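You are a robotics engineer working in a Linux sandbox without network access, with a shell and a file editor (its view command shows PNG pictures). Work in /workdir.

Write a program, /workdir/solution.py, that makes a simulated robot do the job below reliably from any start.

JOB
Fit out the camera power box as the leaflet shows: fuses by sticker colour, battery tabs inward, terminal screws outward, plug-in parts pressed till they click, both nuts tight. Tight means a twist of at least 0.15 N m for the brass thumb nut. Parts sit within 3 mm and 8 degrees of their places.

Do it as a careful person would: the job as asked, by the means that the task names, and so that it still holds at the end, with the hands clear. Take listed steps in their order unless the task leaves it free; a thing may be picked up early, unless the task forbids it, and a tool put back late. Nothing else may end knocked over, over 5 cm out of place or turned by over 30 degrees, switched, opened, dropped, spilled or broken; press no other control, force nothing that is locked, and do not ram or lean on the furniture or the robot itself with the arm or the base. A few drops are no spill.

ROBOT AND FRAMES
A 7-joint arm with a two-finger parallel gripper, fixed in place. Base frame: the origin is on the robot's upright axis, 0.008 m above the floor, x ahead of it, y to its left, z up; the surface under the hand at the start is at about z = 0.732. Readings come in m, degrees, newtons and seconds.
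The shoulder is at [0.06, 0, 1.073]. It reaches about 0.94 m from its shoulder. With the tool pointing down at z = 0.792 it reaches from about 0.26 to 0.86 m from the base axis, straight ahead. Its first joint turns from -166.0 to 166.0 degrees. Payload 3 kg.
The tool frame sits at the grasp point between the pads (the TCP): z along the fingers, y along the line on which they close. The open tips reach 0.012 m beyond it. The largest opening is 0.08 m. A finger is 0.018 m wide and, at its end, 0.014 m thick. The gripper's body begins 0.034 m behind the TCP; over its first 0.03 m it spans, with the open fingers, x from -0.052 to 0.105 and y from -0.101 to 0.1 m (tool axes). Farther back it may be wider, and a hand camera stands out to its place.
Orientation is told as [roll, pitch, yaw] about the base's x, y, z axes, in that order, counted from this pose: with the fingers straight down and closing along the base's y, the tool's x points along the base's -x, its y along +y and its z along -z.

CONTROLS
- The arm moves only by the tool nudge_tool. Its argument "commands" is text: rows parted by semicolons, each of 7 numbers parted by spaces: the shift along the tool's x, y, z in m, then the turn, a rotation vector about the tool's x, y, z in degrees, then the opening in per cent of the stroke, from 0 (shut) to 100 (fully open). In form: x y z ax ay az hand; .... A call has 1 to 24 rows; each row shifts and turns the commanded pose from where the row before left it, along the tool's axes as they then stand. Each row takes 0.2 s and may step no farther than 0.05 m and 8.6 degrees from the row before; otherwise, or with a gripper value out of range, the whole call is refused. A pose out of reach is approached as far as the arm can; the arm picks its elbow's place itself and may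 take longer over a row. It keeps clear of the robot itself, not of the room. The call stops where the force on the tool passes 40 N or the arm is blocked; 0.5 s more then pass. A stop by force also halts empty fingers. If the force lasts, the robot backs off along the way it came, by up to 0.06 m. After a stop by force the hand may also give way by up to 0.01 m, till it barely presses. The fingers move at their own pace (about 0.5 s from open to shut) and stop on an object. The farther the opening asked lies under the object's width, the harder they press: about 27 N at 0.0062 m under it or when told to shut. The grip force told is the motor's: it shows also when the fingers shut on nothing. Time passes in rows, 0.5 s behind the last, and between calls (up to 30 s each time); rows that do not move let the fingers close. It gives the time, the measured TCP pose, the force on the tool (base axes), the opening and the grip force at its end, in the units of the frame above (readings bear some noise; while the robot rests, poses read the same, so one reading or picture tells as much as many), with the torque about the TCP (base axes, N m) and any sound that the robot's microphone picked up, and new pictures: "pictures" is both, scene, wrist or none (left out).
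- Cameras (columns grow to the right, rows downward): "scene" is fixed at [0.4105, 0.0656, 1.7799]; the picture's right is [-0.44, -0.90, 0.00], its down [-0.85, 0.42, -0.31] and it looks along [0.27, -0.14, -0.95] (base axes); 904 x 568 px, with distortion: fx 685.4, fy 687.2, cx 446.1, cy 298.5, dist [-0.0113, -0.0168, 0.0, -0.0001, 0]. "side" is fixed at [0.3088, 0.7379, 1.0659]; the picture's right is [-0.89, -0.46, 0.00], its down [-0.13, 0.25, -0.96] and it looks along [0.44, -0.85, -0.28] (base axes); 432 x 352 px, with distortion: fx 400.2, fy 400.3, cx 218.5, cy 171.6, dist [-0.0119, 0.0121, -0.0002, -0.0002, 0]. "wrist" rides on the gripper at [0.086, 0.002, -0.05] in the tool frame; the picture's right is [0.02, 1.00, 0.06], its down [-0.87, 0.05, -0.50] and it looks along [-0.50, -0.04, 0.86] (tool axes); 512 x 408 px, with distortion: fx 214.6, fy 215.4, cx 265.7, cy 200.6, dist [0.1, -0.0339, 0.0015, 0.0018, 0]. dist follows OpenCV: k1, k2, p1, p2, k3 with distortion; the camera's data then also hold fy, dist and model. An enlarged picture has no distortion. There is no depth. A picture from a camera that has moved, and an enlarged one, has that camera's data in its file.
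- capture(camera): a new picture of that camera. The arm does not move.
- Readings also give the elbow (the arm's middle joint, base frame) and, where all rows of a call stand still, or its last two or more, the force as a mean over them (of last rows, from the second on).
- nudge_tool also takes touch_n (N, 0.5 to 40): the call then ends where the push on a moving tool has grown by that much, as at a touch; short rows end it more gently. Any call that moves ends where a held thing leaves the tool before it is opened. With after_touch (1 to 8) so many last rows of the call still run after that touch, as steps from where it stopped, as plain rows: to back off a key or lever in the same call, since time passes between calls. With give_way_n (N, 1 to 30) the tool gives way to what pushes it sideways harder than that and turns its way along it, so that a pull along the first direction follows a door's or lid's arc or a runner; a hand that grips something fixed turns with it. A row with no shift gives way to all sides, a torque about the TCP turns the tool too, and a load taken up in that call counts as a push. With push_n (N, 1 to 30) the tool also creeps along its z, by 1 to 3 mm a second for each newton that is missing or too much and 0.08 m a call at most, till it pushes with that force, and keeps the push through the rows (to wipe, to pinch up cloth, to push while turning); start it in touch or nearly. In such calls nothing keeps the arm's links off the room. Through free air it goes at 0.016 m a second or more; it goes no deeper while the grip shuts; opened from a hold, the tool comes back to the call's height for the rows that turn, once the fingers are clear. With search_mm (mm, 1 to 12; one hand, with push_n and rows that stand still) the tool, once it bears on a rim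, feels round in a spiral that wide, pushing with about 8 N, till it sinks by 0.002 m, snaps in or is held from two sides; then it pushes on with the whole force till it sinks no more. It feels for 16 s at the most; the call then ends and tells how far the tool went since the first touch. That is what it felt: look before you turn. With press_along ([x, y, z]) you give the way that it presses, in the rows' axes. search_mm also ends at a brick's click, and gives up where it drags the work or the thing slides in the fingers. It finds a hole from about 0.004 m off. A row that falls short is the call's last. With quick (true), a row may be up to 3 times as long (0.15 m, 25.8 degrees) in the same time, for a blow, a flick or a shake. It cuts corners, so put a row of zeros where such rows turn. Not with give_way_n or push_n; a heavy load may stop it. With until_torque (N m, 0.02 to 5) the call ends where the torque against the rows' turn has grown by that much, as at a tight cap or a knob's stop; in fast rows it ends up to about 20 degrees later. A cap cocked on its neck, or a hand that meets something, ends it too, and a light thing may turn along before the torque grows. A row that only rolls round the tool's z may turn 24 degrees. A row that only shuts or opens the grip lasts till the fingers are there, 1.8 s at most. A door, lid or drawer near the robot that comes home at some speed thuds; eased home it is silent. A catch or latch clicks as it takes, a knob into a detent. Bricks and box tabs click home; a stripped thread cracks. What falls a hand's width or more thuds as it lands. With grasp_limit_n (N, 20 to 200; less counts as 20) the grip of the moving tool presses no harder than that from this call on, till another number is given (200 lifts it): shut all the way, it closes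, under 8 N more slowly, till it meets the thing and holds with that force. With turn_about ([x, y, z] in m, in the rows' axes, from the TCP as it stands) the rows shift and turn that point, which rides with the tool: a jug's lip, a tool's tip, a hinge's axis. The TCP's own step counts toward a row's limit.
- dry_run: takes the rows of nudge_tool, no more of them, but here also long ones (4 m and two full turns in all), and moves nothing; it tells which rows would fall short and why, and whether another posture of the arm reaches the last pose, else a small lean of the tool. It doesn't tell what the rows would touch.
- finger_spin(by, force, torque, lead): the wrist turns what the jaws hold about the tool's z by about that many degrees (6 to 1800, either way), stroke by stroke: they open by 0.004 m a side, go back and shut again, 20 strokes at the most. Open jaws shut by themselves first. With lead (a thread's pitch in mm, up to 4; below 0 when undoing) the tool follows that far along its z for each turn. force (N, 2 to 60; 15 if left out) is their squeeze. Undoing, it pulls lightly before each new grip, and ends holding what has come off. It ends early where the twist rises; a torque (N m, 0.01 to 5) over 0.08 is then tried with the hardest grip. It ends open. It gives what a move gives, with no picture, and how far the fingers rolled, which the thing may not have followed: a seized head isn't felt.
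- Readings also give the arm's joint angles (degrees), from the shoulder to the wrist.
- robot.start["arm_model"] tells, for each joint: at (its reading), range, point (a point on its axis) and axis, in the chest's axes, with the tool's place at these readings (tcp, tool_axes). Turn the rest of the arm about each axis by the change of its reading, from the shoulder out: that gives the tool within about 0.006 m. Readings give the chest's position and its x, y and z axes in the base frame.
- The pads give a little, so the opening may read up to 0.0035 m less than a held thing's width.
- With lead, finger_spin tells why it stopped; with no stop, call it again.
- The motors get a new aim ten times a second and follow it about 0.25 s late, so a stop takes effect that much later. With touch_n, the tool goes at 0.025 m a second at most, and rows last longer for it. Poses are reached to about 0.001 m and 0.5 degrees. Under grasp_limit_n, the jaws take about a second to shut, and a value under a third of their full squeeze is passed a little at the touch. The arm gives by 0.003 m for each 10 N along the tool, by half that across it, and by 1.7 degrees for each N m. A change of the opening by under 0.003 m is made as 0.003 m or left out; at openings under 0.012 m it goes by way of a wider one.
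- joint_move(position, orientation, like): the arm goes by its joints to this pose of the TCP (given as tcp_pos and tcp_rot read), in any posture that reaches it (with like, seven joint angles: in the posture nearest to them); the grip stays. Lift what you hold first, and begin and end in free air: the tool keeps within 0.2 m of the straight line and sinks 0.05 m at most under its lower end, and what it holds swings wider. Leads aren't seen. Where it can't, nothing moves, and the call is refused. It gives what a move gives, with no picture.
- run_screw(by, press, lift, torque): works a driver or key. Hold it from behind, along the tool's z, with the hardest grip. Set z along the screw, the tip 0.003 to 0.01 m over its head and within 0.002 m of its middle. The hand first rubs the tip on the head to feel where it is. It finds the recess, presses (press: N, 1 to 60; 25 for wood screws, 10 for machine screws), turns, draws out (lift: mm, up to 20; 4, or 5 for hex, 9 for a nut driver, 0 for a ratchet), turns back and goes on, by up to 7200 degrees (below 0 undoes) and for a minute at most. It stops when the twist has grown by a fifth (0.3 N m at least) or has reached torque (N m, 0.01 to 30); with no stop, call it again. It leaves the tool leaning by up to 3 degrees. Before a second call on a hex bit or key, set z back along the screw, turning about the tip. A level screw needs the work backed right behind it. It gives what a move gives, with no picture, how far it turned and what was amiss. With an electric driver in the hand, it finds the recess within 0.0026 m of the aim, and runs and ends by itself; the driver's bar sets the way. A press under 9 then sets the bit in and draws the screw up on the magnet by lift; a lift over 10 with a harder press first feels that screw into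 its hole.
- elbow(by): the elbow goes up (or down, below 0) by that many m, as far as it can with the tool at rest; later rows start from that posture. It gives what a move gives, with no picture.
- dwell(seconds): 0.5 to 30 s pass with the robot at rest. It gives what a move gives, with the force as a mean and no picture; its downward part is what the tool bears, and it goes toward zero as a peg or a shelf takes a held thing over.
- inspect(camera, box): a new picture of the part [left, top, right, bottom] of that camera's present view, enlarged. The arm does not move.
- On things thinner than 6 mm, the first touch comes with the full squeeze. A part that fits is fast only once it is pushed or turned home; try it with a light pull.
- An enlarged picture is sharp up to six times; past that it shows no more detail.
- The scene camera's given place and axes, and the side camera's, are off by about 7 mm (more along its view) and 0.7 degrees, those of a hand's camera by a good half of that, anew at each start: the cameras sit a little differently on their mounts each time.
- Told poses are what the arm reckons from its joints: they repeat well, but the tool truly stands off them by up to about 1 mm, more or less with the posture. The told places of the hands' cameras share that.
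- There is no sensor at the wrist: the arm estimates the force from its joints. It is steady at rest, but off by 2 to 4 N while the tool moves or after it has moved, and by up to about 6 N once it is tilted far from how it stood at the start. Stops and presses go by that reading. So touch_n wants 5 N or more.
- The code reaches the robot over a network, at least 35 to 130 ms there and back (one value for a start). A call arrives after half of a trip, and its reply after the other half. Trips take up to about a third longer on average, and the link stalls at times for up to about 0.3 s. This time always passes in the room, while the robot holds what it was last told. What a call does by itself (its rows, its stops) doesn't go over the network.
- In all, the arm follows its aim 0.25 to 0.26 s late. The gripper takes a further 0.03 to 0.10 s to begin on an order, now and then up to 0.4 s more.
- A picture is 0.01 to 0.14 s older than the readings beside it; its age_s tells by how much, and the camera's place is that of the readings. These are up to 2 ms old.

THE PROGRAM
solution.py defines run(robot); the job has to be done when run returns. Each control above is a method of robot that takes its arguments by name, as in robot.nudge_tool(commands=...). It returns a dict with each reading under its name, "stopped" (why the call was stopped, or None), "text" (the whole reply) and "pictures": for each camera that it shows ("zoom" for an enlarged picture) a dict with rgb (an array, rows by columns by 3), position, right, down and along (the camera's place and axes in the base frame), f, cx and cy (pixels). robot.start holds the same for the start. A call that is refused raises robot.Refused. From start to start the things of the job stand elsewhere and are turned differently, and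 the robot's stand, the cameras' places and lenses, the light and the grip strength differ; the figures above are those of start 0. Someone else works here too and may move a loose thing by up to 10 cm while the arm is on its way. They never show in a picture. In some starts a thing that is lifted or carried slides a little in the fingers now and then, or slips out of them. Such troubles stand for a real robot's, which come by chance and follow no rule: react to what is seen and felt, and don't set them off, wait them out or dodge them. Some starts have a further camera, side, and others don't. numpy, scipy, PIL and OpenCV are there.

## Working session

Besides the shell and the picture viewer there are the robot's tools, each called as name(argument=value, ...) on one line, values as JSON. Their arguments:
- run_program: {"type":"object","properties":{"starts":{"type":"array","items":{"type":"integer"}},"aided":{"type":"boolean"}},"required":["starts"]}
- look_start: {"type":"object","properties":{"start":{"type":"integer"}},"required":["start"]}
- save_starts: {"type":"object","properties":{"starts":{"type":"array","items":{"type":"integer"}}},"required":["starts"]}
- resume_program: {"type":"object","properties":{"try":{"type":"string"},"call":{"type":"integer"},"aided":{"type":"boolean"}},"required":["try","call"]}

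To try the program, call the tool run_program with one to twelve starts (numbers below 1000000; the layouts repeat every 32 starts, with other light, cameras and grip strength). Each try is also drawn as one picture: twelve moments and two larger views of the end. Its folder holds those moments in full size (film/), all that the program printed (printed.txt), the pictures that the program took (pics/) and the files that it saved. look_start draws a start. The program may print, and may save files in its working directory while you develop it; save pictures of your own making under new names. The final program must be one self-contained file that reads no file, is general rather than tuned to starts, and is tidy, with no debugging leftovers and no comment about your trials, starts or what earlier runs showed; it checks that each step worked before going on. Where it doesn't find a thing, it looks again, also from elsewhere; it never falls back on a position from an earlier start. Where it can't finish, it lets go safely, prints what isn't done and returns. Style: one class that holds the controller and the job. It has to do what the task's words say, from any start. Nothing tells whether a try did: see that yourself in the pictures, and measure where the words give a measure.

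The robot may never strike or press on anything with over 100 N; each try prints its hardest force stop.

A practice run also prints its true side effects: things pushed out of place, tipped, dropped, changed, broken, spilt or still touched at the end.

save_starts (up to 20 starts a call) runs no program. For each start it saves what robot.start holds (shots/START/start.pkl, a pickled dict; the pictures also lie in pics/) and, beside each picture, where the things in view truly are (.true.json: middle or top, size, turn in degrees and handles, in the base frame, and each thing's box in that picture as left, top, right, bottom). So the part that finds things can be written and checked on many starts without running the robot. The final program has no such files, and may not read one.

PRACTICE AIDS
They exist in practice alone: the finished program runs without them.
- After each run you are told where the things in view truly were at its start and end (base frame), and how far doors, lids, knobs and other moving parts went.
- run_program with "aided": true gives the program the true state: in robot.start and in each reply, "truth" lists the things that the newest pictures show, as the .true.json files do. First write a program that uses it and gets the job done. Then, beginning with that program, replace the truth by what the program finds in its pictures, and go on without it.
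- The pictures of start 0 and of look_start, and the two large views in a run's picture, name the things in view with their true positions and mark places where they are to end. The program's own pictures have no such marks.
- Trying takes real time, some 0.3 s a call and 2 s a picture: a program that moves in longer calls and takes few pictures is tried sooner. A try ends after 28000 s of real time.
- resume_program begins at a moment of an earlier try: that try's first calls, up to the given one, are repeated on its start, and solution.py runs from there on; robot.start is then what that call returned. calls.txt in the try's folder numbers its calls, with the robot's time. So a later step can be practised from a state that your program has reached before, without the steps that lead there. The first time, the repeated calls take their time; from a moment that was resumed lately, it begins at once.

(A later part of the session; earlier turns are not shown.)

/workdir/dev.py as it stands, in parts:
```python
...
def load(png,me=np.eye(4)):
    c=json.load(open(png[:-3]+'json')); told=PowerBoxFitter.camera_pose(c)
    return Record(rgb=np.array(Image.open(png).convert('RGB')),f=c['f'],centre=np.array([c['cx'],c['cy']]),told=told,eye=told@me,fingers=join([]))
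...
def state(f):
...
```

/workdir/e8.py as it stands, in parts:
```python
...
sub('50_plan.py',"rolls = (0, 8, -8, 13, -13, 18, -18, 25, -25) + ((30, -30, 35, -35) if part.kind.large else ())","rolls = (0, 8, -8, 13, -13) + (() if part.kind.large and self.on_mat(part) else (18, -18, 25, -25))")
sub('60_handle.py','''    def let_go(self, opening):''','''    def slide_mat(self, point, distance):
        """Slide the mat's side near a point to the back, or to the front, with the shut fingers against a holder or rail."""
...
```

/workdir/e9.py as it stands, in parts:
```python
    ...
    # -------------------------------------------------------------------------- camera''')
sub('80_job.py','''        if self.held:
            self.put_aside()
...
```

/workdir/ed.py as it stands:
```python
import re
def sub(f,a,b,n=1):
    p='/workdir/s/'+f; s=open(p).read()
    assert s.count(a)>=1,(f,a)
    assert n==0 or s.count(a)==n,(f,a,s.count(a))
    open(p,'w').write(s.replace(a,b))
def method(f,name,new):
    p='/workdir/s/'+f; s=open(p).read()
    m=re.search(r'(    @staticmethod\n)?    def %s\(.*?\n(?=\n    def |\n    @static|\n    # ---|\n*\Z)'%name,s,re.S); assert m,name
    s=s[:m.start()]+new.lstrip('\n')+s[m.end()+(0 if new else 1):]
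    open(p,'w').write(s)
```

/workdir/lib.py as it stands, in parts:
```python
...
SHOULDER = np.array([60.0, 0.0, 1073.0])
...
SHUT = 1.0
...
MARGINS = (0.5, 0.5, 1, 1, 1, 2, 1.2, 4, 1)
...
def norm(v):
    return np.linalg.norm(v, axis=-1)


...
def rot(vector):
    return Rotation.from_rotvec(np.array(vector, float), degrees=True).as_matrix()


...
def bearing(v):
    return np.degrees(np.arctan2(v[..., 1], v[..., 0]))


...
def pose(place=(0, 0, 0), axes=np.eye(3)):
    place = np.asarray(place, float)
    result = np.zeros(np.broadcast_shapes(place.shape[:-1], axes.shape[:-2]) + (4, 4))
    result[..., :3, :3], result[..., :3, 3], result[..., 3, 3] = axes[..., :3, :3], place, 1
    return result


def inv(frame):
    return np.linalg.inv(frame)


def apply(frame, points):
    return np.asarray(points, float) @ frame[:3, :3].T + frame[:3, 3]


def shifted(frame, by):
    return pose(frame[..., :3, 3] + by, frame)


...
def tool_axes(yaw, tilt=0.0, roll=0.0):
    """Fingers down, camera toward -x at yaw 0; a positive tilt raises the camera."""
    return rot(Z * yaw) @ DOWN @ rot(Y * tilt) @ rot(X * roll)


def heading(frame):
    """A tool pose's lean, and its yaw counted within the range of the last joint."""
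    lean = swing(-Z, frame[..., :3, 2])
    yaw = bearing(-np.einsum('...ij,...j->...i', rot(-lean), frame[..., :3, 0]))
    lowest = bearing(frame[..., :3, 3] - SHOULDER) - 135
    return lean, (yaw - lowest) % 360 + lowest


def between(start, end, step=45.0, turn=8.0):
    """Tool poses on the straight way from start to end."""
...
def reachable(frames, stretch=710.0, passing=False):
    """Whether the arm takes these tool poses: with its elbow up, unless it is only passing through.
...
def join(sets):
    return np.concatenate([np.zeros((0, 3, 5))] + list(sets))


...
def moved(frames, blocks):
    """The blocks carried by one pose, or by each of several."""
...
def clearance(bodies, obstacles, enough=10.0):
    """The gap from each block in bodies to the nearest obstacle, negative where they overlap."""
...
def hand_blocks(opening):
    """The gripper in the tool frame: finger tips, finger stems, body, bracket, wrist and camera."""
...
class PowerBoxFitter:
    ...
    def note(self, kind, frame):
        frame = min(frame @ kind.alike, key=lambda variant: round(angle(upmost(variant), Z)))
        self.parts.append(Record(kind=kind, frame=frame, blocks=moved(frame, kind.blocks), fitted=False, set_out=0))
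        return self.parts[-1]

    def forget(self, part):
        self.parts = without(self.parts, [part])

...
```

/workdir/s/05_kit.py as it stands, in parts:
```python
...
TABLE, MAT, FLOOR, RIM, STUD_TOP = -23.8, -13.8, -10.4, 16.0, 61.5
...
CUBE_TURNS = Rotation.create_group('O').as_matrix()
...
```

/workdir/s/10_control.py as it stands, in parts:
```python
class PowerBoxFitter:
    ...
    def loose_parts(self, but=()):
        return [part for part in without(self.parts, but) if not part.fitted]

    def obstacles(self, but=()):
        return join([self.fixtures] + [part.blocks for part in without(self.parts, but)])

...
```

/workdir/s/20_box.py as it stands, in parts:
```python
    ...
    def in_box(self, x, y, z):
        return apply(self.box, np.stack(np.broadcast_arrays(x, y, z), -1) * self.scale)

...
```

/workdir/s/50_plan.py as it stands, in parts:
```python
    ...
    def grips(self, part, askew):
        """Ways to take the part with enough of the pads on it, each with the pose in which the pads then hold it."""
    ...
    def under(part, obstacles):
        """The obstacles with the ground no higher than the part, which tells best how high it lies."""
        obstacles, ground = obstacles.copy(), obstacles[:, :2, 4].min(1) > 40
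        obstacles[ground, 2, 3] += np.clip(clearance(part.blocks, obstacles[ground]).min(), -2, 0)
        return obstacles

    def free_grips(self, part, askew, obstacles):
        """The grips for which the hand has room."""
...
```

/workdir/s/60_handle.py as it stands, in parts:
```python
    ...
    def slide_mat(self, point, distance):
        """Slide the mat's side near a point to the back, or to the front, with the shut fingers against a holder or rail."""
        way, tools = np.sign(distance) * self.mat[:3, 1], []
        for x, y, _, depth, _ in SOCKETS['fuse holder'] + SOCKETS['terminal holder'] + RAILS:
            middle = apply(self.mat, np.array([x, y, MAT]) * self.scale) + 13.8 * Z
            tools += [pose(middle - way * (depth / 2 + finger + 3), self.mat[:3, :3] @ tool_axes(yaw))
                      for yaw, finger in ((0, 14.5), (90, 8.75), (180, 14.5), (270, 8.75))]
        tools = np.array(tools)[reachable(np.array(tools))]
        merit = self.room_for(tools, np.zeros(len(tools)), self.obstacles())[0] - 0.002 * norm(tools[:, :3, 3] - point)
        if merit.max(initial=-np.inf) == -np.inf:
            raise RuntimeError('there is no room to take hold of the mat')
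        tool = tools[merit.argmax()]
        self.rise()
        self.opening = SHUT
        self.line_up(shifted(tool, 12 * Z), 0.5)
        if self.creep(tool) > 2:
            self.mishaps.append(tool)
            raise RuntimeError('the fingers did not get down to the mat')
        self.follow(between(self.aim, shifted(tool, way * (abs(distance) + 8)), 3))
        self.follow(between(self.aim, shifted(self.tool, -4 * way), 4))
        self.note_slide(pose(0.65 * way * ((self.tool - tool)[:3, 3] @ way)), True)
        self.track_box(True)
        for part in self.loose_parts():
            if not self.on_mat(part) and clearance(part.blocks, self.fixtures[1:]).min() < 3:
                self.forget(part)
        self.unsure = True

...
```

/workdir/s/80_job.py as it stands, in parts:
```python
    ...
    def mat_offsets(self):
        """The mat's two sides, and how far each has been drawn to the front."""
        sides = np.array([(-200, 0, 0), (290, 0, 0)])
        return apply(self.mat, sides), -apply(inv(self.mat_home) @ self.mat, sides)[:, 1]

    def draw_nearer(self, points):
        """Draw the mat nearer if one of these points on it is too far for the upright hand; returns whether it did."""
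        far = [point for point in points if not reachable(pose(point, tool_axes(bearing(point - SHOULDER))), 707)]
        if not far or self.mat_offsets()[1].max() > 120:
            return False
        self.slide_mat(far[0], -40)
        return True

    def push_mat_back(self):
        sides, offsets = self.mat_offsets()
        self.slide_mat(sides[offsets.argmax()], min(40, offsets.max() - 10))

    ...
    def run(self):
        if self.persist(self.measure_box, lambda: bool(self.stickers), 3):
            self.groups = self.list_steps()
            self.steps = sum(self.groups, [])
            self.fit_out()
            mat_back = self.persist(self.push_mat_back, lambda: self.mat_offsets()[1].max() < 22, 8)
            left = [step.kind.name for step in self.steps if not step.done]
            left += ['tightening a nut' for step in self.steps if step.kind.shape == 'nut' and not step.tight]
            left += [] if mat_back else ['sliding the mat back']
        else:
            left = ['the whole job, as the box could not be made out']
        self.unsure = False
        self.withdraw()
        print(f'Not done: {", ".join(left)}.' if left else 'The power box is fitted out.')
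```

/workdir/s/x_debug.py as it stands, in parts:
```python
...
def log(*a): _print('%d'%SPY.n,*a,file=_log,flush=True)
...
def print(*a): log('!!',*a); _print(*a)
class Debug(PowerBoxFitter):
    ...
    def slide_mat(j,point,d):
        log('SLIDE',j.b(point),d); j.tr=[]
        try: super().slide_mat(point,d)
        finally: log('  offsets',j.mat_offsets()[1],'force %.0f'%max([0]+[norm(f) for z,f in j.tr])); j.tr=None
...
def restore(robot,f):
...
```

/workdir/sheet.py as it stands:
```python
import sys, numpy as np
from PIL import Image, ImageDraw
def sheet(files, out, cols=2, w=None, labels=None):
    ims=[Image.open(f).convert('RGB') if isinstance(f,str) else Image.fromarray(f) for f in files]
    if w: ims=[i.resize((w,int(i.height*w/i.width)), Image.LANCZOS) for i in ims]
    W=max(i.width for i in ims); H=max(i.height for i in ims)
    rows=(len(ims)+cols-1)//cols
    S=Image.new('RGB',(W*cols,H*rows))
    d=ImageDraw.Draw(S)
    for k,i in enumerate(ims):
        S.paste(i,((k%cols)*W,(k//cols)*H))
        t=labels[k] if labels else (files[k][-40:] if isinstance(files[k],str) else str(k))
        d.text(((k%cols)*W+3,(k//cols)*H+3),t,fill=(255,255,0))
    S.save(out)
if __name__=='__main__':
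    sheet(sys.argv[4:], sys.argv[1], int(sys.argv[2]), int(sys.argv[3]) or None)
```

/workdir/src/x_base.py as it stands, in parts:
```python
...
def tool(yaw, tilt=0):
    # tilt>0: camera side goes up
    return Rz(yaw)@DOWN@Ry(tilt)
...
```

```bash
cd /workdir && cat s/50_plan.py; cat dev.py; sed -n 1,45p s/05_kit.py
```

```text
    # -------------------------------------------------------------------------- planning a move

    def grip_attitudes(self, part, askew):
        """Tool axes that close on two opposite faces of the part, or askew to them, with the faces' normal and a cost."""
        up, normals = upmost(part.frame), []
        pairs = 2 if part.kind.shape == 'fuse' else 3
        for axis in (part.frame @ part.kind.alike)[:, :3, :pairs].swapaxes(1, 2).reshape(-1, 3):
            if abs(axis @ up) < 0.05 and all(abs(axis @ other) < 0.99 for other in normals):
                normals += [axis, -axis]
        yaws = (0,) if part.kind.shape == 'nut' else (0, 15, -15, 25, -25, 33, -33, 44)
        rolls = (0, 8, -8, 13, -13) + (() if part.kind.large and self.on_mat(part) else (18, -18, 25, -25))
        skews = list(itertools.product(yaws, rolls))[1:] if askew else [(0, 0)]
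        tilts = (-34, -26, -14, 0, 14, 28, 40, 50) if askew else (-40, -36, -32, -24, -16, -8, 0, 8, 16, 24, 35, 45, 48, 50, 52, 55, 58)
        for normal, (yaw, roll), tilt in itertools.product(normals, skews, tilts):
            axes = np.column_stack([np.cross(normal, -up), normal, -up]) @ rot(Z * yaw) @ rot(X * roll) @ rot(Y * tilt)
            if axes[2, 2] < -0.5 and part.kind.half @ np.abs(normal @ part.frame[:3, :3]) < 35:
                yield axes, normal, 0.004 * abs(tilt) + 0.006 * abs(yaw) + 0.02 * abs(roll)

    def grips(self, part, askew):
        """Ways to take the part with enough of the pads on it, each with the pose in which the pads then hold it."""
        kind, up, middle = part.kind, upmost(part.frame), part.frame[:3, 3]
        hull = kind.hull.clip((-12, -99, -99), (12, 99, 99)) if kind.large else kind.hull
        hull = apply(part.frame, hull) - middle
        top, height = (hull @ up).max(), np.ptp(hull @ up)
        depths = np.array([*(height - np.array([0.7, 1.4, 2.4])), 5, 6, 7, 9, 11, 14, 19, 25, 31, 37, 43])
        depths = depths[(depths > 2) & (depths < min(50 if askew else 20, height - 0.6 + 30 * norm(up[:2])))]
        rows = [np.zeros(0, GRIP)]
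        for axes, normal, cost in self.grip_attitudes(part, askew):
            closing, sideways, lengthwise = axes[:, 1], unit(np.cross(up, axes[:, 1])), np.cross(up, normal)
            width, inward = np.ptp(hull @ closing), np.cross(closing, sideways)
            inward *= -np.sign(inward @ up)
            centring = closing * ((hull @ closing).max() - width / 2)
            if kind.large:
                width = (np.ptp(hull @ normal) + 24 * norm(np.cross(normal, closing))) / (normal @ closing)
            if width > 76:
                continue
            pad = PAD @ axes.T
            over_tip = pad @ up - (corners(hand_blocks(width + 4)[:2]) @ axes.T @ up).min()
            sunk = over_tip < np.maximum(depths, over_tip.min() + 1)[:, None]
            slides = np.array([0, 0.25, -0.25, 0.5, -0.5, 0.8, -0.8, 1.2, -1.2])[:7 if kind.large else 3 if askew else 9]
            slides = slides[:, None] * lengthwise * (kind.half @ np.abs(lengthwise @ part.frame[:3, :3]))
            deep = (top - depths + over_tip[0] - pad[0] @ up) / (inward @ up)
            places = deep[:, None] * inward - (sunk @ pad @ sideways / sunk.sum(1))[:, None] * sideways
            places = (places[:, None] + slides).reshape(-1, 3)
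            across = kind.half @ np.abs(normal @ part.frame[:3, :3])
            on_part = (np.abs((places[:, None] + pad) @ part.frame[:3, :3]) < kind.half).all(-1)
            on_part &= (places[:, None] + pad) @ up + across * abs(closing @ up) < top
            area = on_part.mean(1) * 17.5 * 19
            lever = np.abs((places + on_part @ pad / np.maximum(on_part.sum(1), 1)[:, None]) @ lengthwise)
            face = min(300, 4 * kind.half.prod() / across)
            merit = np.sqrt(np.minimum(area / face, 0.8)) - 0.025 * lever - cost
            tools = pose(places + middle + centring, axes)
            holds = pose(axes=rot(swing(normal @ axes, Y))) @ inv(tools) @ part.frame
            merit -= 0.4 * ~reachable(tools)
            good = np.flatnonzero((area > 0.17 * face) & reachable(tools, FULL_STRETCH - (1 if askew else 6)))
            rows.append(np.array([(tools[i], holds[i], width, width, lever[i], merit[i]) for i in good], GRIP))
        return np.concatenate(rows)

    def mishaps_at(self, tools):
        """How often something has gone wrong near each of these tool poses."""
        return sum(((norm((tools - mishap)[:, :3, 3]) < 20) & (np.abs(tools - mishap)[:, :3, :3].max((1, 2), initial=0) < 0.3)
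                    for mishap in self.mishaps), np.zeros(len(tools), int))

    def room_for(self, tools, widths, obstacles):
        """For each tool pose, a merit for the room around the hand (-inf without any) and the opening to use."""
        hands = np.repeat(join([hand_blocks(3.4), hand_blocks(8.4)[:4], hand_blocks(13)[:4]])[None], len(tools), 0)
        hands[:, :, 1, 3] += np.sign(hands[:, :, 1, 3]) * widths[:, None] / 2
        spare = clearance(moved(tools, hands), obstacles, 6.0) - (MARGINS + 2 * MARGINS[:4])
        roomy = (spare[:, 9:13] > 0).all(1) * (1 + (spare[:, 13:] > 0).all(1))
        mishaps = self.mishaps_at(tools)
        merit = 0.11 * roomy + 0.1 * spare[:, :2].min(1, initial=2) + 0.05 * spare[:, 2:7].min(1, initial=3)
        merit += 0.05 * np.minimum(spare[:, 8], 3) - 0.5 * mishaps
        opening = widths + np.array([3.6, 5.0, 8.5])[np.minimum(roomy, 2 - mishaps % 2)]
        return np.where((spare[:, :9] > 0).all(1), merit, -np.inf), np.minimum(opening, 80)

    def turns_needed(self, kind, frame):
        """How many quarter turns between the fingers it takes to get the part upright."""
        up = max((variant[2, :3] for variant in frame @ kind.alike), key=lambda axis: axis[2])
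        if abs(up[2]) > 0.7:
            return 0 if up[2] > 0 else 2
        return 1 if np.ptp(kind.hull @ unit(np.cross(up, Z))) < 71 else 2

    def free_spots(self, part, parking):
        """Two places on the bare table in front of the mat, with room to work on the part or only to park it."""
        near, pull, spacing = (self.in_box(300, -180, TABLE), 1, 50) if parking else (part.frame[:3, 3], 0.1, 140)
        rows = np.array([[-180], [-210], [-240]]) - 30 * part.kind.large
        spots = self.in_box(np.arange(-330, 400, 30), rows, TABLE).reshape(-1, 3)
        cost = pull * norm(spots - near) + np.abs(norm((spots - SHOULDER)[:, :2]) - 530)
        for other in self.loose_parts([part]):
            cost += 5 * np.maximum(0, spacing + other.kind.half.max() - norm(spots - other.frame[:3, 3]))
        first = spots[cost.argmin()]
        return [first, spots[(cost + 1000 * (norm(spots - first) < 100)).argmin()]]

    def table_places(self, kind, spots, turns, tips=(0,)):
        """Steady poses on the table from which that many turns are still to go.

        A lying part is best taken again when its top points 60 degrees to one side of the robot.
        """
        places = []
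        for (rank, spot), yaw in itertools.product(enumerate(spots), (0, 30, 60)):
            for axes in rot(Z * (bearing(spot - SHOULDER) + yaw)) @ CUBE_TURNS:
                on_edge = kind.shape in ('fuse', 'strap') and np.ptp(kind.hull @ axes[2]) > 9
                if self.turns_needed(kind, pose(axes=axes)) == turns and not on_edge:
                    merit = -abs(axes[:, 2] @ unit((spot - SHOULDER) * (1, 1, 0)) + 0.5) - 0.2 * rank
                    for tipped in (rot(axis * tip) @ axes for tip in tips for axis in axes.T[:3 if tip else 1]):
                        places.append((pose(spot - Z * (kind.hull @ tipped[2]).min(), tipped), merit))
        return places

    def holder_places(self, kind):
        """Poses of a fuse that stands in a holder, upright or leaning a little."""
        foot, holders = pose(Z * kind.half[2]), SOCKETS['fuse holder'] if kind.shape == 'fuse' else []
        return [(self.mat @ pose(np.array([x, y, rim]) * self.scale, rot(Z * yaw) @ rot(X * lean)) @ foot, -0.02 * abs(lean))
                for x, y, _, _, rim in holders for yaw in (90, -90) for lean in (0, 4, -4, 8, -8)]

    def best_pair(self, grips, places, obstacles):
        """The best of these grips on a part and of these places for it, or None if none go together."""
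        best, in_part = None, inv(grips['hold'])
        for place, merit in sorted(places, key=lambda entry: -entry[1]) if len(grips) else ():
            tools = place @ in_part
            merits = grips['merit'] + merit - 0.004 * angle(tools[:, :3, 2], -Z)
            chosen = np.flatnonzero((tools[:, 2, 2] < -0.5) & (merits + 0.7 > (best.merit if best else -np.inf)))
            chosen = chosen[reachable(tools[chosen])]
            if len(chosen):
                room, openings = self.room_for(tools[chosen], grips['width'][chosen], obstacles)
                room += merits[chosen] - 0.0002 * np.abs(heading(tools[chosen])[1] - heading(grips['tool'][chosen])[1])
                if room.max() > (best.merit if best else -np.inf):
                    best = Record(index=chosen[room.argmax()], place=place, merit=room.max(), release=openings[room.argmax()])
        return best

    @staticmethod
    def under(part, obstacles):
        """The obstacles with the ground no higher than the part, which tells best how high it lies."""
        obstacles, ground = obstacles.copy(), obstacles[:, :2, 4].min(1) > 40
        obstacles[ground, 2, 3] += np.clip(clearance(part.blocks, obstacles[ground]).min(), -2, 0)
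        return obstacles

    def free_grips(self, part, askew, obstacles):
        """The grips for which the hand has room."""
        grips = self.grips(part, askew)
        for batch in np.array_split(grips, len(grips) // 2000 + 1):
            room, batch['opening'] = self.room_for(batch['tool'], batch['width'], obstacles)
            room[clearance(moved(batch['tool'], hand_blocks(0)[4:]), part.blocks).min(1, initial=9) < 1] = -np.inf
            batch['merit'] += room
        return grips[(grips['merit'] > -np.inf) & (self.mishaps_at(grips['tool']) < 2)]

    def way_out(self, part, obstacles):
        """Level motions that slide a hemmed-in part, bit by bit, to where the fingers have room round it."""
        middle = part.frame[:3, 3]
        foot = np.append(middle[:2], apply(part.frame, part.kind.hull)[:, 2].min())
        raised = obstacles[bounds(obstacles)[1][2] > foot[2] + 2.5]
        grid = np.stack(np.mgrid[-120:121:3, -120:121:3, -90:91:15], -1)
        motions = pose(middle + grid * (1, 1, 0), rot(grid[0, 0] * Z)) @ pose(-middle)
        start = tuple(np.array(grid.shape[:3]) // 2)
        room = clearance(moved(motions, part.blocks), raised, 6.0).min(-1)
        borne = clearance(moved(pose(foot + grid[:, :, :1] * (1, 1, 0)), block(0, 0, 1, 1, 0, 1)), obstacles)[..., 0] < 2.5
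        cost = 4 * np.exp(-room.clip(-5) / 1.5) + 10 * ~ndimage.minimum_filter(borne, 5)
        cost[(room < min(room[start], 0) - 1) | ~borne] = np.inf
        level = levelled(part.frame)
        lying = Record(kind=part.kind, frame=pose(foot - Z * (part.kind.hull @ level[2, :3]).min(), level))
        final, free, grips = np.full(cost.shape, np.inf), borne & (room > 3), self.grips(lying, False)
        for axis in range(3):
            alike = grips[np.abs(grips['hold'][:, 1, axis]) > 0.9]
            for grip in alike[np.argsort(alike['merit'])[-1:]]:
                tools = motions[free] @ grip['tool']
                spare = clearance(moved(tools, hand_blocks(grip['width'])[:6]), raised, 8.0).min(1, initial=8)
                penalty = 4 * (8 - spare) + 50 * self.mishaps_at(tools) + 50 * (norm(tools[:, :2, 3]) > 830)
                final[free] = np.minimum(final[free], np.where(spare > 2.5, penalty, np.inf))
        return motions[cheapest_way(cost, final, start)]

    def plan_drag(self, part, obstacles, openings):
        """A drag under the end of a rubber pad that takes the part as far as it can on its way out, or None."""
        motions, hull = self.way_out(part, obstacles), apply(part.frame, part.kind.hull)
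        top = hull[:, 2].max()
        crown = pose(np.append(hull[hull[:, 2] > top - 3, :2].mean(0), top - 1), spins(24) @ DOWN)
        offsets = np.array(list(itertools.product((0, -4, 4, -8, 8), (0, -2, 2, -4, 4, -6, 6), [-12])))
        drags = []
        for opening in openings:
            tools = (crown[:, None] @ pose(offsets + Y * (opening / 2 + (opening > SHUT)))).reshape(-1, 4, 4)
            merit = -np.tile(norm(offsets * (0.4, 0.8, 0)), 24) - 0.5 * np.sqrt(opening) - 20 * self.mishaps_at(tools)
            spare = np.where(merit > -40, 4.0, 0)
            for count, motion in enumerate(motions):
                ends = motion @ tools[spare > 0]
                room = (clearance(moved(ends, hand_blocks(opening)), obstacles, 8.0) - MARGINS).min(1, initial=4)
                spare[spare > 0] = np.minimum(spare[spare > 0], room * reachable(ends))
                if count and spare.max() > 0:
                    best = np.argmax(np.where(spare > 0, merit + spare, -np.inf))
                    drags.append(Record(goal='drag', tool=tools[best], path=motions[:count + 1] @ tools[best],
                                        hold=inv(tools[best]) @ part.frame, place=motion @ part.frame, opening=opening,
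                                        merit=merit[best] + spare[best] + count))
        return max(drags, key=lambda drag: drag.merit, default=None)

    @staticmethod
    def fit_to_install(kind, grips):
        """Whether each grip holds the part from above, by its middle and by the faces that its seat leaves free."""
        straight = np.abs(grips['hold'][:, 2, 2]) > (0.999 if kind.shape == 'nut' else 0.98)
        faces = np.abs(grips['hold'][:, 1, :3]) @ {'terminal': X, 'fuse': Y}.get(kind.shape, X + Y) > 0.9
        return straight & faces & (grips['lever'] < (0.3 * kind.half[0] if kind.large else 1.5))

    def plan(self, part, step=None, ignore=()):
        """The move that brings the part nearest to its seat: into it, upright, or to a free spot of the table."""
        kind, obstacles = part.kind, join([self.obstacles([part, *ignore]), self.keep_out])
        spots = self.free_spots(part, step is None)
        in_the_way = join(other.blocks for other in self.loose_parts([part, *ignore]))
        rests = [('table', self.table_places(kind, spots, turns)) for turns in range(3)]
        tips = (55, -55, 64, -64) if kind.shape in ('fuse', 'strap') else (12, -12, 22, -22)
        tipped = ('table', self.table_places(kind, spots[:1], int(kind.shape != 'strap'), tips))
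        for askew, openings in ((False, [SHUT]), (True, [22.0, 45.0, 80.0])):
            grips = self.free_grips(part, askew, self.under(part, obstacles))
            stages = [rests[self.turns_needed(kind, part.frame)]]
            if step and not askew:
                stages = [('seat', [(seat, 0) for seat in step.seat @ kind.alike]), ('holder', self.holder_places(kind))]
            stages += [*rests[:2], tipped, rests[2]]
            for goal, places in stages:
                usable = self.fit_to_install(kind, grips) | (goal != 'seat')
                places = [entry for entry in places if clearance(moved(entry[0], kind.blocks), in_the_way).min() > 0.5]
                move = self.best_pair(grips[usable], places, obstacles)
                if move:
                    grip = grips[usable][move.index]
                    return Record(goal=goal, askew=askew, place=move.place, release=move.release,
                                  **dict(zip(GRIP.names, grip)))
            drag = None if kind.large else self.plan_drag(part, self.under(part, obstacles), openings)
            if drag:
                return drag
        return None

import pickle,glob,json,time,sys,os
from PIL import Image
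from sheet import sheet
src=''.join(open(f).read() for f in sorted(glob.glob('/workdir/s/[0-9]*.py')))
open('/workdir/lib.py','w').write(src)
from lib import *
np.set_printoptions(precision=2, suppress=True, linewidth=200)
def load(png,me=np.eye(4)):
    c=json.load(open(png[:-3]+'json')); told=PowerBoxFitter.camera_pose(c)
    return Record(rgb=np.array(Image.open(png).convert('RGB')),f=c['f'],centre=np.array([c['cx'],c['cy']]),told=told,eye=told@me,fingers=join([]))
def data():
    for f in sorted(glob.glob('/workdir/runs/*/data.pkl')):
        D=pickle.load(open(f,'rb')); D['n']=int(f.split('start')[1].split('/')[0]); yield D
def job(D=None):
    j=PowerBoxFitter(Record(start=pickle.load(open('/workdir/shots/0/start.pkl','rb'))))
    if D: j.box,j.scale,j.mount_error,j.mount=D['box'],D['scale'],D['me'],D['mount']
    if D: j.kinds=kit(j.scale); j.read_colours(D['cal'][0]); j.mat=j.mat_home=j.box; j.note_slide(np.eye(4),False)
    return j
def dots(v,P,k=2,im=None,col=(255,0,255),r=1):
    if im is None: im=cv2.resize(v.rgb,None,fx=k,fy=k,interpolation=cv2.INTER_CUBIC)
    for u in ((project(v,P)+0.5)*k-0.5)*16:
        if np.abs(u).max()<1e6: cv2.circle(im,tuple(u.astype(int)),int(r*16),col,-1,cv2.LINE_AA,4)
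    return im
def fulljob(D):
    j=job(D); j.steps=sum(j.list_steps(),[]); j.keep_out=moved(j.box,scaled(keep_out_blocks(),j.scale)); return j
def describe(j,part,m):
    if m is None: return 'NONE'
    f=lambda T:'t%.0f/r%.0f'%(np.degrees(np.arctan2(T[2,0],-T[2,2])),np.degrees(np.arcsin(T[2,1])))
    g=inv(m.hold)
    if m.goal=='drag': return 'drag %s %.0f o%.0f'%(((m.place-part.frame)[:3,3]@j.box[:3,:2]).round(),rotvec(m.place@inv(part.frame))[2],m.opening)
    return '%s%s %s>%s c%s o%.0f,%.0f n%d'%(m.goal,'*' if m.askew else '',f(m.tool),f(m.place@g),'xyz'[np.abs(g[:3,1]).argmax()],m.opening-m.width,m.release-m.width,j.turns_needed(part.kind,m.place))+(' h%d'%round((-apply(inv(j.box),m.place[:3,3])[0]/j.scale-160)/37) if m.goal=='holder' else '')
def state(f):
    D=pickle.load(open(f,'rb')); j=job()
    j.box,j.scale,j.mount_error,j.mount,j.cast=D['box'],D['scale'],D['me'],D['mount'],D['cast']
    j.kinds=kit(j.scale); j.stickers=[j.kinds[n] for n in D['stickers']]
    j.mat,j.mat_home=D.get('mat',j.box),D.get('mat_home',j.box); j.note_slide(np.eye(4),False); j.keep_out=moved(j.mat_home,scaled(keep_out_blocks(),j.scale))
    j.steps=sum(j.list_steps(),[])
    for s,d in zip(j.steps,D['done']): s.done=d
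    for n,fr,fit,so in D['parts']: j.note(j.kinds[n],fr).__dict__.update(set_out=so,fitted=fit)
    j.tool,j.aim,j.gap,j.opening=D['tool'],D['aim'],D['gap'],D['opening']
    return j,D
def overlay(v,kind,frame,k=1.5):
    if frame is None: return cv2.resize(v.rgb,None,fx=k,fy=k)
    m=match_edges(v,frame[None],kind.edges)
    return dots(v,apply(frame,kind.edges[m.weight[0]>0,0]),k,r=1.5)

def refine(views, frames, edges, tolerances, free=np.eye(6)):
    """Pull each pose onto the pictures' edges. The columns of free are the allowed shifts and turns."""
    damping = np.diag(np.repeat([0.02, 0.02 * np.mean(edges[:, 0] ** 2)], 3))
    for tolerance in tolerances:
        arms = edges[:, 0] @ frames[:, :3, :3].swapaxes(1, 2)
        matrix, pull = damping, 0
        for view in views:
            match = match_edges(view, frames, edges)
            slopes = np.concatenate([match.across, np.cross(arms, match.across)], -1)
            weighted = (slopes * (match.weight / (1 + (match.distance / tolerance) ** 2) ** 2)[..., None]).swapaxes(1, 2)
            matrix, pull = matrix + weighted @ slopes, pull + weighted @ match.error[..., None]
        step = np.linalg.solve(free.T @ matrix @ free, free.T @ pull)[..., 0] @ free.T
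        frames = pose(frames[:, :3, 3] + step[:, :3], rot(np.degrees(step[:, 3:])) @ frames[:, :3, :3])
    return frames


def edge_support(views, frames, edges, covers=None, tolerance=3.5):
    """The share of a model's edges that the pictures bear out; covers lists the blocks that may hide them."""
    found, expected = 0, 2.0
    for view in views:
        match = match_edges(view, frames, edges)
        for weight, frame, blocks in zip(match.weight, frames, covers or ()):
            weight[hidden(apply(frame, edges[:, 0]), view.eye[:3, 3], join([blocks, view.fingers]))] = 0
        found = found + np.sum(match.weight * np.exp(-(match.distance / tolerance) ** 2), 1)
        expected = expected + match.weight.sum(1)
    return found / expected


def best_distinct(frames, scores, count):
    chosen = []
    for frame in frames[np.argsort(-scores)]:
        if all(norm(frame[:3, 3] - other[:3, 3]) > 1 or np.abs(frame[:3, :3].T @ other[:3, :3]).max(0).min() < 0.99
               for other in chosen):
            chosen.append(frame)
            if len(chosen) == count:
                break
    return np.array(chosen)


# ------------------------------------------------------------------------------ the kit

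COLUMNS = (np.arange(6) - 2.5) * 34.0
TABLE, MAT, FLOOR, RIM, STUD_TOP = -23.8, -13.8, -10.4, 16.0, 61.5
STUDS = ((51.0, 95.3), (173.0, 95.3))
```

```bash
cd /workdir && ls runs/043_start16/*state.pkl | sed -n '10,18p'; cat > e1.py <<'E'
from dev import *
j,D=state(sorted(glob.glob('runs/043_start16/08*state.pkl'))[1])
p=[p for p in j.loose_parts() if 'purple' in p.kind.name][0]
print(p.frame, norm((p.frame[:3,3]-SHOULDER)[:2]), bearing(p.frame[:3,3]-SHOULDER), p.kind.half)
for askew in (0,1):
    g=j.grips(p,askew); print(len(g))
    ob=join([j.obstacles([p]),j.keep_out])
    print(len(j.free_grips(p,askew,j.under(p,ob))))
    for t in g['tool'][:10]: print(heading(t), (clearance(moved(t,hand_blocks(25)),j.under(p,ob))-MARGINS))
b=bearing(p.frame[:3,3]-SHOULDER)
for yaw,s in ((0,-1),(180,1)):
  for tilt in range(20,70,4):
    rs=np.arange(840,900)
    T=pose(SHOULDER*X+rs[:,None]*(rot(Z*b)@X)+Z*745,tool_axes(b+yaw,s*tilt))
    print(yaw,tilt,rs[reachable(T,718)].max(initial=0),rs[reachable(T,718,True)].max(initial=0))
E
python e1.py; cat s/x_t.py
```

```text
runs/043_start16/0604_state.pkl
runs/043_start16/0662_state.pkl
runs/043_start16/0716_state.pkl
runs/043_start16/0759_state.pkl
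runs/043_start16/0800_state.pkl
runs/043_start16/0820_state.pkl
runs/043_start16/0840_state.pkl
runs/043_start16/0860_state.pkl
runs/043_start16/0880_state.pkl
[[  0.79  -0.     0.62 408.01]
 [  0.62  -0.    -0.79 804.48]
 [  0.     1.     0.   735.1 ]
 [  0.     0.     0.     1.  ]] 876.5243748926589 66.60702763094604 [8.58 1.82 5.99]
0
0
0
0
0 20 852 852
0 24 861 861
0 28 868 868
0 32 874 874
0 36 878 878
0 40 881 881
0 44 883 883
0 48 0 883
0 52 0 0
0 56 0 0
0 60 0 0
0 64 0 847
0 68 0 856
180 20 852 852
180 24 861 861
180 28 868 868
180 32 874 874
180 36 878 878
180 40 881 881
180 44 883 883
180 48 0 883
180 52 0 0
180 56 0 0
180 60 0 0
180 64 0 847
180 68 0 856
class Old:
    def route(self, start, end):
        """The corners of the lowest clear way between two clear poses."""
        middle = between(start, end, 8, 4)
        middle = middle[len(middle) // 2]
        outward = (middle[:3, 3] - SHOULDER) * (1, 1, 0)
        middle = shifted(middle, unit(outward) * 560 - outward)
        routes = [[end]]
        low, high = sorted((start[2, 3], end[2, 3]))
        for height in (*(high + np.array([0, 15, 35, 60, 100, 150])), (low + high) / 2, low):
            first, via, last = (shifted(tool, Z * (height - tool[2, 3])) for tool in (start, middle, end))
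            routes += [[first, last, end], [first, via, last, end], [via, end]]
        least = np.clip(self.headroom(np.array([start, end])).min() - 2, 2, 8)
        for route in routes:
            tools = np.concatenate([between(a, b, 8, 4) for a, b in zip([start] + route, route)])
            if reachable(tools, FULL_STRETCH, passing=True)[len(tools) // 10:].all() and self.headroom(tools).min() > least:
                return route
        raise RuntimeError('no clear way was found')
def run(robot):
    j=restore(robot,'/workdir/runs/037_start21/0593_state.pkl')
    r0=j.read; last=[0]
    def read(reply):
        r0(reply)
        if j.cramped or j.joints[5]<8: log('J',np.round(j.joints),j.tool[:3,3].round(),heading(j.tool))
        if j.cramped: j.__dict__.pop('route',None)
        return reply
    j.read=read; j.route=lambda a,b:Old.route(j,a,b); log(j.home[:3,3])
    try: j.persist(lambda:j.advance(j.groups[-1]),lambda:sum(s.done for s in j.groups[-1])>3,6)
    except Exception: log(traceback.format_exc())
```

```bash
cd /workdir && sed -n 46,62p s/05_kit.py; cat > s/x_t.py <<'E'
def run(robot):
    j=restore(robot,'/workdir/runs/043_start18/1032_state.pkl') if 0 else restore(robot,'/workdir/runs/037_start16/0142_state.pkl')
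    f0=j.follow
    def follow(path,**k):
        if len(path)>8 and not k and j.opening==SHUT and abs(path[-1][2,3]-j.aim[2,3])<2 and j.aim[2,3]<j.box[2,3]+8:
            log('way',heading(j.tool),np.round(j.joints))
            for i in range(0,len(path),2):
                r=f0(path[i:i+2]); log('   ',apply(inv(j.mat),j.tool[:3,3]),(j.tool-j.aim)[:3,3]@j.box[:3,:3],j.force@j.box[:3,:3],heading(j.tool)[0]@j.box[:3,:3])
                if r: return r
            return None
        return f0(path,**k)
    j.follow=follow
    try:
        j.slide_mat(j.in_box(-209,195,0),-40)
        j.push_mat_back()
        j.push_mat_back()
    except Exception: log(traceback.format_exc())
E
./mk s/x_t.py; ls runs/037_start16/*state.pkl | head -3
```

```text
MAT_AREA, BOX_AREA, BOARD = (39.5, 41.7, 837.4, 326.6), (40, 43.5, 320.4, 200.4), (36.9, -2.55, 289.55, 91.95)
STICKER = (24.26, 14.21)
MAT_COLOUR = (-0.29, 0, -0.08)

# Sockets, holders and the strap's rails as x, y, outer width, outer depth and the height of the rim.
SOCKETS = {
    'supply': [(-48.0, 95.2, 107.0, 57.0, -2.3)],
    'battery': [(112.0, 95.4, 104.35, 50.5, 1.7)],
    'relay': [(152.0, -1.6, 32.8, 32.8, 7.7)],
    'fuse': [(x, 21.55, 10.0, 23.5, 9.6) for x in COLUMNS],
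    'terminal': [(x, -22.5, 19.0, 12.9, 8.7) for x in COLUMNS],
    'fuse holder': [(-159.8 - 36.95 * i, 23.6, 10.6, 23.8, -5.9) for i in range(6)],
    'terminal holder': [(-159.8 - 36.95 * i, -56.3, 21.5, 15.6, -5.2) for i in range(6)],
}
RAILS = [(x, 7.0, 9.0, 46.0, -5.8) for x in (286, 376)]

# The middles of the wide pictures that cover the mat and the table round it.
1866 solution.py
runs/037_start16/0142_state.pkl
runs/037_start16/0178_state.pkl
runs/037_start16/0203_state.pkl
```

resume_program(try="037_start16", call=142)

```text
start 16: the program ran to its end; ended at 298 s after 43 calls; force stops 2, the hardest at 46 N; side effects: none; picture: runs/044_start16/film.png
truly, at the start (base frame, m): stand-by battery middle [0.862, 0.224, 0.766], turned 83.0 degrees; battery strap middle [0.782, 0.158, 0.753], turned 140.0 degrees; orange fuse middle [0.477, 0.603, 0.744], turned 103.0 degrees; terminal block middle [0.311, 0.55, 0.749], turned 146.0 degrees; purple fuse middle [0.338, 0.69, 0.744], turned -14.0 degrees; terminal block middle [0.411, 0.473, 0.749], turned 62.0 degrees; red fuse middle [0.39, 0.619, 0.744], turned -165.0 degrees; terminal block middle [0.285, 0.604, 0.749], turned 18.0 degrees; red fuse middle [0.461, 0.632, 0.744], turned -168.0 degrees; terminal block middle [0.354, 0.541, 0.749], turned -51.0 degrees; orange fuse middle [0.504, 0.616, 0.744], turned 116.0 degrees; terminal block middle [0.441, 0.539, 0.749], turned 3.0 degrees; purple fuse middle [0.382, 0.761, 0.734], turned -48.0 degrees; terminal block middle [0.339, 0.45, 0.739], turned 161.0 degrees; relay middle [0.795, 0.256, 0.755], turned 51.0 degrees; supply module middle [0.584, 0.684, 0.756], turned 135.0 degrees
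truly, at the end (base frame, m): stand-by battery middle [0.856, 0.222, 0.766], turned 86.0 degrees; battery strap middle [0.778, 0.153, 0.753], turned 142.0 degrees; orange fuse middle [0.456, 0.587, 0.744], turned 105.0 degrees; terminal block middle [0.293, 0.528, 0.749], turned 148.0 degrees; purple fuse middle [0.315, 0.668, 0.744], turned -12.0 degrees; terminal block middle [0.395, 0.454, 0.749], turned 64.0 degrees; red fuse middle [0.369, 0.599, 0.744], turned -162.0 degrees; terminal block middle [0.264, 0.581, 0.749], turned 20.0 degrees; red fuse middle [0.439, 0.615, 0.744], turned -166.0 degrees; terminal block middle [0.336, 0.52, 0.749], turned -49.0 degrees; orange fuse middle [0.483, 0.601, 0.744], turned 118.0 degrees; terminal block middle [0.423, 0.521, 0.749], turned 5.0 degrees; purple fuse middle [0.382, 0.761, 0.734], turned -48.0 degrees; terminal block middle [0.326, 0.44, 0.739], turned 146.0 degrees; relay middle [0.787, 0.252, 0.755], turned 54.0 degrees; supply module middle [0.56, 0.671, 0.756], turned 137.0 degrees
```

```bash
cd /workdir && cat $(ls -dt runs/*/ | head -1)log.txt | cut -c1-200
```

```text
142 SLIDE [-209.  195.    0.] -40
145 way (array([-0. , -0.1,  0. ]), np.float64(39.29991273349309)) [ 67.  57. -19.  82.  22.  44.   0.]
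146     [-153.2   42.9    0.8] [0.  2.3 0.2] [-1.1  6.9 -0.4] [-0.1 -0.   0. ]
147     [-153.1   42.4    1.8] [0.2 7.4 1.2] [-2.  22.3 -4.9] [ 0.6 -0.   0. ]
148     [-152.8   36.9    2.5] [0.4 7.6 1.9] [-2.1 23.5 -5.8] [ 0.7 -0.   0. ]
149     [-152.7   30.6    2.7] [0.5 7.  2.1] [-1.7 20.1 -2.1] [0.6 0.  0. ]
150     [-152.5   24.     3. ] [0.7 5.9 2.4] [-1.1 17.8 -2.2] [0.5 0.  0. ]
151     [-152.7   17.6    2.9] [0.5 5.2 2.3] [-0.1 12.9 -1.3] [0.3 0.  0. ]
152     [-152.9   12.6    3.2] [0.3 5.8 2.6] [-0.3 18.2 -2.2] [0.5 0.  0. ]
153     [-152.6    7.1    3.2] [0.7 6.  2.6] [-0.6 18.4 -2.1] [0.4 0.  0. ]
154     [-152.6    7.     3.3] [0.7 8.7 2.7] [-0.7 26.  -4.9] [0.8 0.  0. ]
159   BOX [1.91, -4.6] 3.13 0.80
159   offsets [38.2 11.5] force 26
159 SLIDE [-209.   -0.    0.] 28.19185640566438
165 way (array([-0.1, -0.2,  0. ]), np.float64(42.49982546685328)) [ 76.  47. -17. 101.  22.  35.   3.]
166     [-224.4    1.8    1.1] [-0.3 -2.7  0.5] [-0.1 -7.6  2.2] [-0.1 -0.2  0. ]
167     [-224.7    6.1    1. ] [-0.6 -4.   0.4] [  0.1 -12.5   2.4] [-0.3 -0.2  0. ]
168     [-224.7    6.2    1.1] [-0.6 -9.5  0.5] [  1.6 -28.    8.6] [-0.7 -0.3  0. ]
169     >> stopped in row 2: the force on the tool passed its limit at 46 N (the readings are from after the stop); the commanded pose is now the measured one
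169     [-224.6    7.3   -0.5] [0. 0. 0.] [-0.4 -0.7 -1.3] [-1.5 -0.2  0. ]
174   BOX [0.29, 5.25] -0.96 0.79
174   offsets [26.9  8.3] force 29
174 SLIDE [-209.    0.    0.] 16.877989047557186
177 way (array([-0.1, -0.2,  0. ]), np.float64(41.39982546685327)) [ 75.  48. -17.  98.  21.  37.   5.]
178     [-224.4    2.     1.5] [-0.3 -2.5  0.9] [ 1.6 -7.1  2.9] [ 0.1 -0.1  0. ]
179     [-224.4    2.4    1.7] [-0.3 -7.6  1.1] [  3.3 -23.3   8.7] [-0.4  0.   0. ]
180     >> stopped in row 2: the force on the tool passed its limit at 44 N (the readings are from after the stop); the commanded pose is now the measured one
180     [-225.5    2.8    1.2] [0. 0. 0.] [ 1.  -4.3  2.7] [-1.  -0.1  0. ]
185   BOX [-0.16, -0.41] 0.0 0.79
185   offsets [26.7  8.1] force 25
```

```bash
cd /workdir && python - <<'E'
from ed import *
sub('60_handle.py',"""        self.follow(between(self.aim, shifted(tool, way * (abs(distance) + 8)), 3))
""","""        # A push bends the arm down, which would pin the mat to the table unless the hand rises as it takes the load.
        loaded = shifted(tool, 10 * way + Z * (4 if distance > 0 else 0))
        self.follow([*between(self.aim, loaded, 3), *between(loaded, shifted(loaded, way * abs(distance)), 3)])
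""")
E
sed -i 's/abs(path\[-1\]\[2,3\]-j.aim\[2,3\])<2/abs(path[-1][2,3]-j.aim[2,3])<6/' s/x_t.py; ./mk s/x_t.py
```

```text
1868 solution.py
```

resume_program(try="037_start16", call=142)

```text
start 16: the program ran to its end; ended at 305 s after 47 calls; force stops 0; side effects: none; picture: runs/045_start16/film.png
truly, at the start (base frame, m): stand-by battery middle [0.862, 0.224, 0.766], turned 83.0 degrees; battery strap middle [0.782, 0.158, 0.753], turned 140.0 degrees; orange fuse middle [0.477, 0.603, 0.744], turned 103.0 degrees; terminal block middle [0.311, 0.55, 0.749], turned 146.0 degrees; purple fuse middle [0.338, 0.69, 0.744], turned -14.0 degrees; terminal block middle [0.411, 0.473, 0.749], turned 62.0 degrees; red fuse middle [0.39, 0.619, 0.744], turned -165.0 degrees; terminal block middle [0.285, 0.604, 0.749], turned 18.0 degrees; red fuse middle [0.461, 0.632, 0.744], turned -168.0 degrees; terminal block middle [0.354, 0.541, 0.749], turned -51.0 degrees; orange fuse middle [0.504, 0.616, 0.744], turned 116.0 degrees; terminal block middle [0.441, 0.539, 0.749], turned 3.0 degrees; purple fuse middle [0.382, 0.761, 0.734], turned -48.0 degrees; terminal block middle [0.339, 0.45, 0.739], turned 161.0 degrees; relay middle [0.795, 0.256, 0.755], turned 51.0 degrees; supply module middle [0.584, 0.684, 0.756], turned 135.0 degrees
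truly, at the end (base frame, m): stand-by battery middle [0.857, 0.224, 0.766], turned 84.0 degrees; battery strap middle [0.778, 0.157, 0.753], turned 141.0 degrees; orange fuse middle [0.465, 0.596, 0.744], turned 104.0 degrees; terminal block middle [0.3, 0.541, 0.749], turned 147.0 degrees; purple fuse middle [0.326, 0.681, 0.744], turned -14.0 degrees; terminal block middle [0.402, 0.465, 0.749], turned 63.0 degrees; red fuse middle [0.379, 0.611, 0.744], turned -164.0 degrees; terminal block middle [0.273, 0.595, 0.749], turned 19.0 degrees; red fuse middle [0.449, 0.625, 0.744], turned -167.0 degrees; terminal block middle [0.344, 0.532, 0.749], turned -50.0 degrees; orange fuse middle [0.492, 0.61, 0.744], turned 117.0 degrees; terminal block middle [0.43, 0.531, 0.749], turned 4.0 degrees; purple fuse middle [0.382, 0.761, 0.734], turned -48.0 degrees; terminal block middle [0.324, 0.439, 0.739], turned 142.0 degrees; relay middle [0.789, 0.255, 0.755], turned 52.0 degrees; supply module middle [0.571, 0.679, 0.756], turned 135.0 degrees
```

```bash
cd /workdir && cat $(ls -dt runs/*/ | head -1)log.txt | cut -c1-200
```

```text
142 SLIDE [-209.  195.    0.] -40
145 way (array([ 0.1,  0.2, -0. ]), np.float64(39.199825466853284)) [ 66.  57. -19.  82.  22.  45.   0.]
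146     [-153.2   42.7    1.1] [-0.   1.4  0.5] [-1.6  6.6 -1.9] [0.1 0.2 0. ]
147     [-153.1   42.3    1.3] [0.1 6.1 0.7] [-2.8 21.8 -6.3] [0.8 0.2 0. ]
148     [-153.    37.9    1.9] [0.3 7.4 1.3] [-2.2 24.9 -6.9] [0.9 0.2 0. ]
149     [-152.9   32.     2. ] [0.3 7.1 1.4] [-2.8 21.8 -6.1] [0.9 0.2 0. ]
150     [-152.8   26.2    2.5] [0.4 7.  1.9] [-3.  23.9 -5.9] [0.9 0.2 0. ]
151     [-152.9   20.     2.6] [0.3 6.5 2. ] [-1.2 20.8 -4.2] [0.9 0.2 0. ]
152     [-152.5   12.1    2.9] [0.7 4.4 2.3] [-1.7 15.6 -3.1] [0.7 0.2 0. ]
153     [-152.1    5.2    2.9] [1.1 3.2 2.3] [ 1.7 12.4 -1.4] [0.6 0.2 0. ]
154     [-152.1    4.8    3. ] [1.1 8.6 2.4] [ 0.3 27.3 -6.2] [1.1 0.2 0. ]
159   BOX [2.69, -3.65] 3.33 0.79
159   offsets [40.6 12.1] force 28
159 SLIDE [-209.    0.    0.] 30.582924756864927
164 way (array([-0.1,  0. ,  0. ]), np.float64(42.900087266506915)) [ 76.  46. -17. 102.  22.  35.   3.]
165     [-223.3    1.7    2.3] [ 0.8 -2.3 -0.3] [-0.5 -5.8  0.3] [-0.3 -0.1  0. ]
166     [-223.3    2.     2.4] [ 0.8 -7.  -2.2] [ -0.3 -15.8   0.4] [-0.9 -0.2  0. ]
167     [-223.     9.3    2.8] [ 1.1 -5.3 -1.8] [  1.2 -12.5  -1.6] [-0.9 -0.2  0. ]
168     [-223.     9.4    2.9] [  1.1 -10.7  -1.7] [  3.7 -32.2   7.5] [-1.3 -0.2  0. ]
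169     [-224.4   19.3    3.3] [-0.3 -6.4 -1.3] [  0.8 -18.    0.8] [-0.8 -0.1  0. ]
170     [-224.5   19.5    3.4] [ -0.4 -11.8  -1.2] [  2.7 -36.1   6.1] [-1.5 -0.1  0. ]
171     [-225.7   29.8    3.7] [-1.6 -7.  -0.9] [ -3.8 -18.1   1.7] [-0.9 -0.   0. ]
172     [-225.7   29.8    3.7] [-1.6 -9.7 -0.9] [ -2.6 -26.4   4. ] [-1.1 -0.   0. ]
179   BOX [-2.68, 1.64] -2.35 0.80
179   offsets [13.7  5.4] force 37
179 SLIDE [-209.    0.    0.] 3.7325832734680464
189   BOX [-0.07, 0.2] 0.02 0.79
189   offsets [13.7  5.1] force 30
```

```bash
cd /workdir && python - <<'E'
from ed import *
sub('80_job.py',"[(-200, 0, 0), (290, 0, 0)]","[(-340, 0, 0), (370, 0, 0)]")
sub('80_job.py',"max() > 120","max() > 135")
sub('80_job.py',"max() < 22, 8","max() < 25, 8")
E
sed -i 's/^    j.follow=follow/    #j.follow=follow/' s/x_t.py; ./mk s/x_t.py
cat > e2.py <<'E'
from dev import *
j,D=state(sorted(glob.glob('runs/043_start16/08*state.pkl'))[1])
j.parts=[p for p in j.parts if p.fitted]
rng=np.random.default_rng(0)
for name in sys.argv[1:]:
  kind=j.kinds[name]; step=[s for s in j.steps if s.kind is kind][0]
  for r in (840,860,870,877,884):
    out=[]
    for i in range(8):
        b=rng.uniform(70,76); spot=SHOULDER*X+r*(rot(Z*b)@X)+Z*j.in_box(0,0,TABLE)[2]
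        ts=[t for t in CUBE_TURNS if (kind.shape!='fuse' or abs(t[2,1])>.9) and (kind.shape!='nut' or abs(t[2,2])>.9)]
        ax=rot(Z*rng.uniform(0,360))@ts[rng.integers(len(ts))]
        p=j.note(kind,pose(spot-Z*(kind.hull@ax[2]).min(),ax))
        ob=j.under(p,join([j.obstacles([p]),j.keep_out]))
        out.append((len(j.free_grips(p,0,ob)),len(j.free_grips(p,1,ob)))); j.forget(p)
    print(name,r,out)
E
python e2.py "red fuse" terminal nut relay
```

```text
1868 solution.py
red fuse 840 [(34, 118), (13, 44), (31, 72), (54, 133), (0, 51), (0, 39), (0, 41), (54, 124)]
red fuse 860 [(26, 59), (0, 38), (12, 88), (0, 25), (26, 65), (0, 18), (12, 84), (25, 59)]
red fuse 870 [(0, 22), (3, 25), (0, 0), (0, 25), (0, 0), (0, 27), (16, 25), (0, 20)]
red fuse 877 [(0, 0), (0, 16), (0, 0), (0, 2), (0, 0), (0, 0), (0, 17), (2, 4)]
red fuse 884 [(0, 0), (0, 2), (0, 0), (0, 0), (0, 0), (0, 0), (0, 0), (0, 0)]
terminal 840 [(243, 2495), (153, 2315), (269, 6337), (48, 2863), (153, 3136), (135, 2042), (294, 2509), (313, 3251)]
terminal 860 [(180, 1063), (29, 1760), (139, 1202), (215, 1104), (204, 1119), (237, 1134), (54, 1080), (370, 3711)]
terminal 870 [(0, 943), (97, 514), (60, 2376), (0, 621), (70, 1905), (5, 959), (104, 615), (39, 2351)]
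terminal 877 [(42, 178), (1, 313), (0, 272), (1, 313), (7, 303), (0, 233), (27, 202), (4, 418)]
terminal 884 [(0, 94), (21, 369), (0, 77), (0, 94), (0, 82), (0, 70), (0, 92), (0, 61)]
nut 840 [(1351, 605), (1225, 539), (668, 169), (664, 146), (580, 120), (612, 113), (595, 141), (1432, 643)]
nut 860 [(724, 269), (231, 45), (195, 62), (198, 50), (728, 279), (481, 302), (696, 280), (194, 62)]
nut 870 [(83, 23), (54, 36), (162, 173), (45, 25), (153, 177), (50, 28), (89, 27), (90, 34)]
nut 877 [(71, 75), (30, 10), (84, 80), (21, 11), (24, 15), (22, 17), (25, 14), (94, 72)]
nut 884 [(19, 19), (7, 5), (32, 22), (3, 5), (22, 20), (14, 21), (33, 20), (0, 4)]
relay 840 [(701, 4693), (677, 6004), (340, 4843), (712, 4689), (245, 4396), (673, 4389), (160, 4543), (438, 4330)]
relay 860 [(132, 3646), (152, 2448), (171, 3372), (203, 2502), (171, 2756), (166, 2354), (224, 3647), (184, 2506)]
relay 870 [(80, 1440), (88, 1617), (37, 2134), (67, 1718), (83, 1642), (88, 2215), (117, 1544), (64, 1673)]
relay 877 [(0, 840), (0, 821), (0, 757), (6, 841), (38, 826), (33, 859), (0, 837), (69, 783)]
relay 884 [(37, 249), (0, 363), (4, 388), (28, 286), (12, 318), (0, 311), (4, 363), (10, 367)]
```

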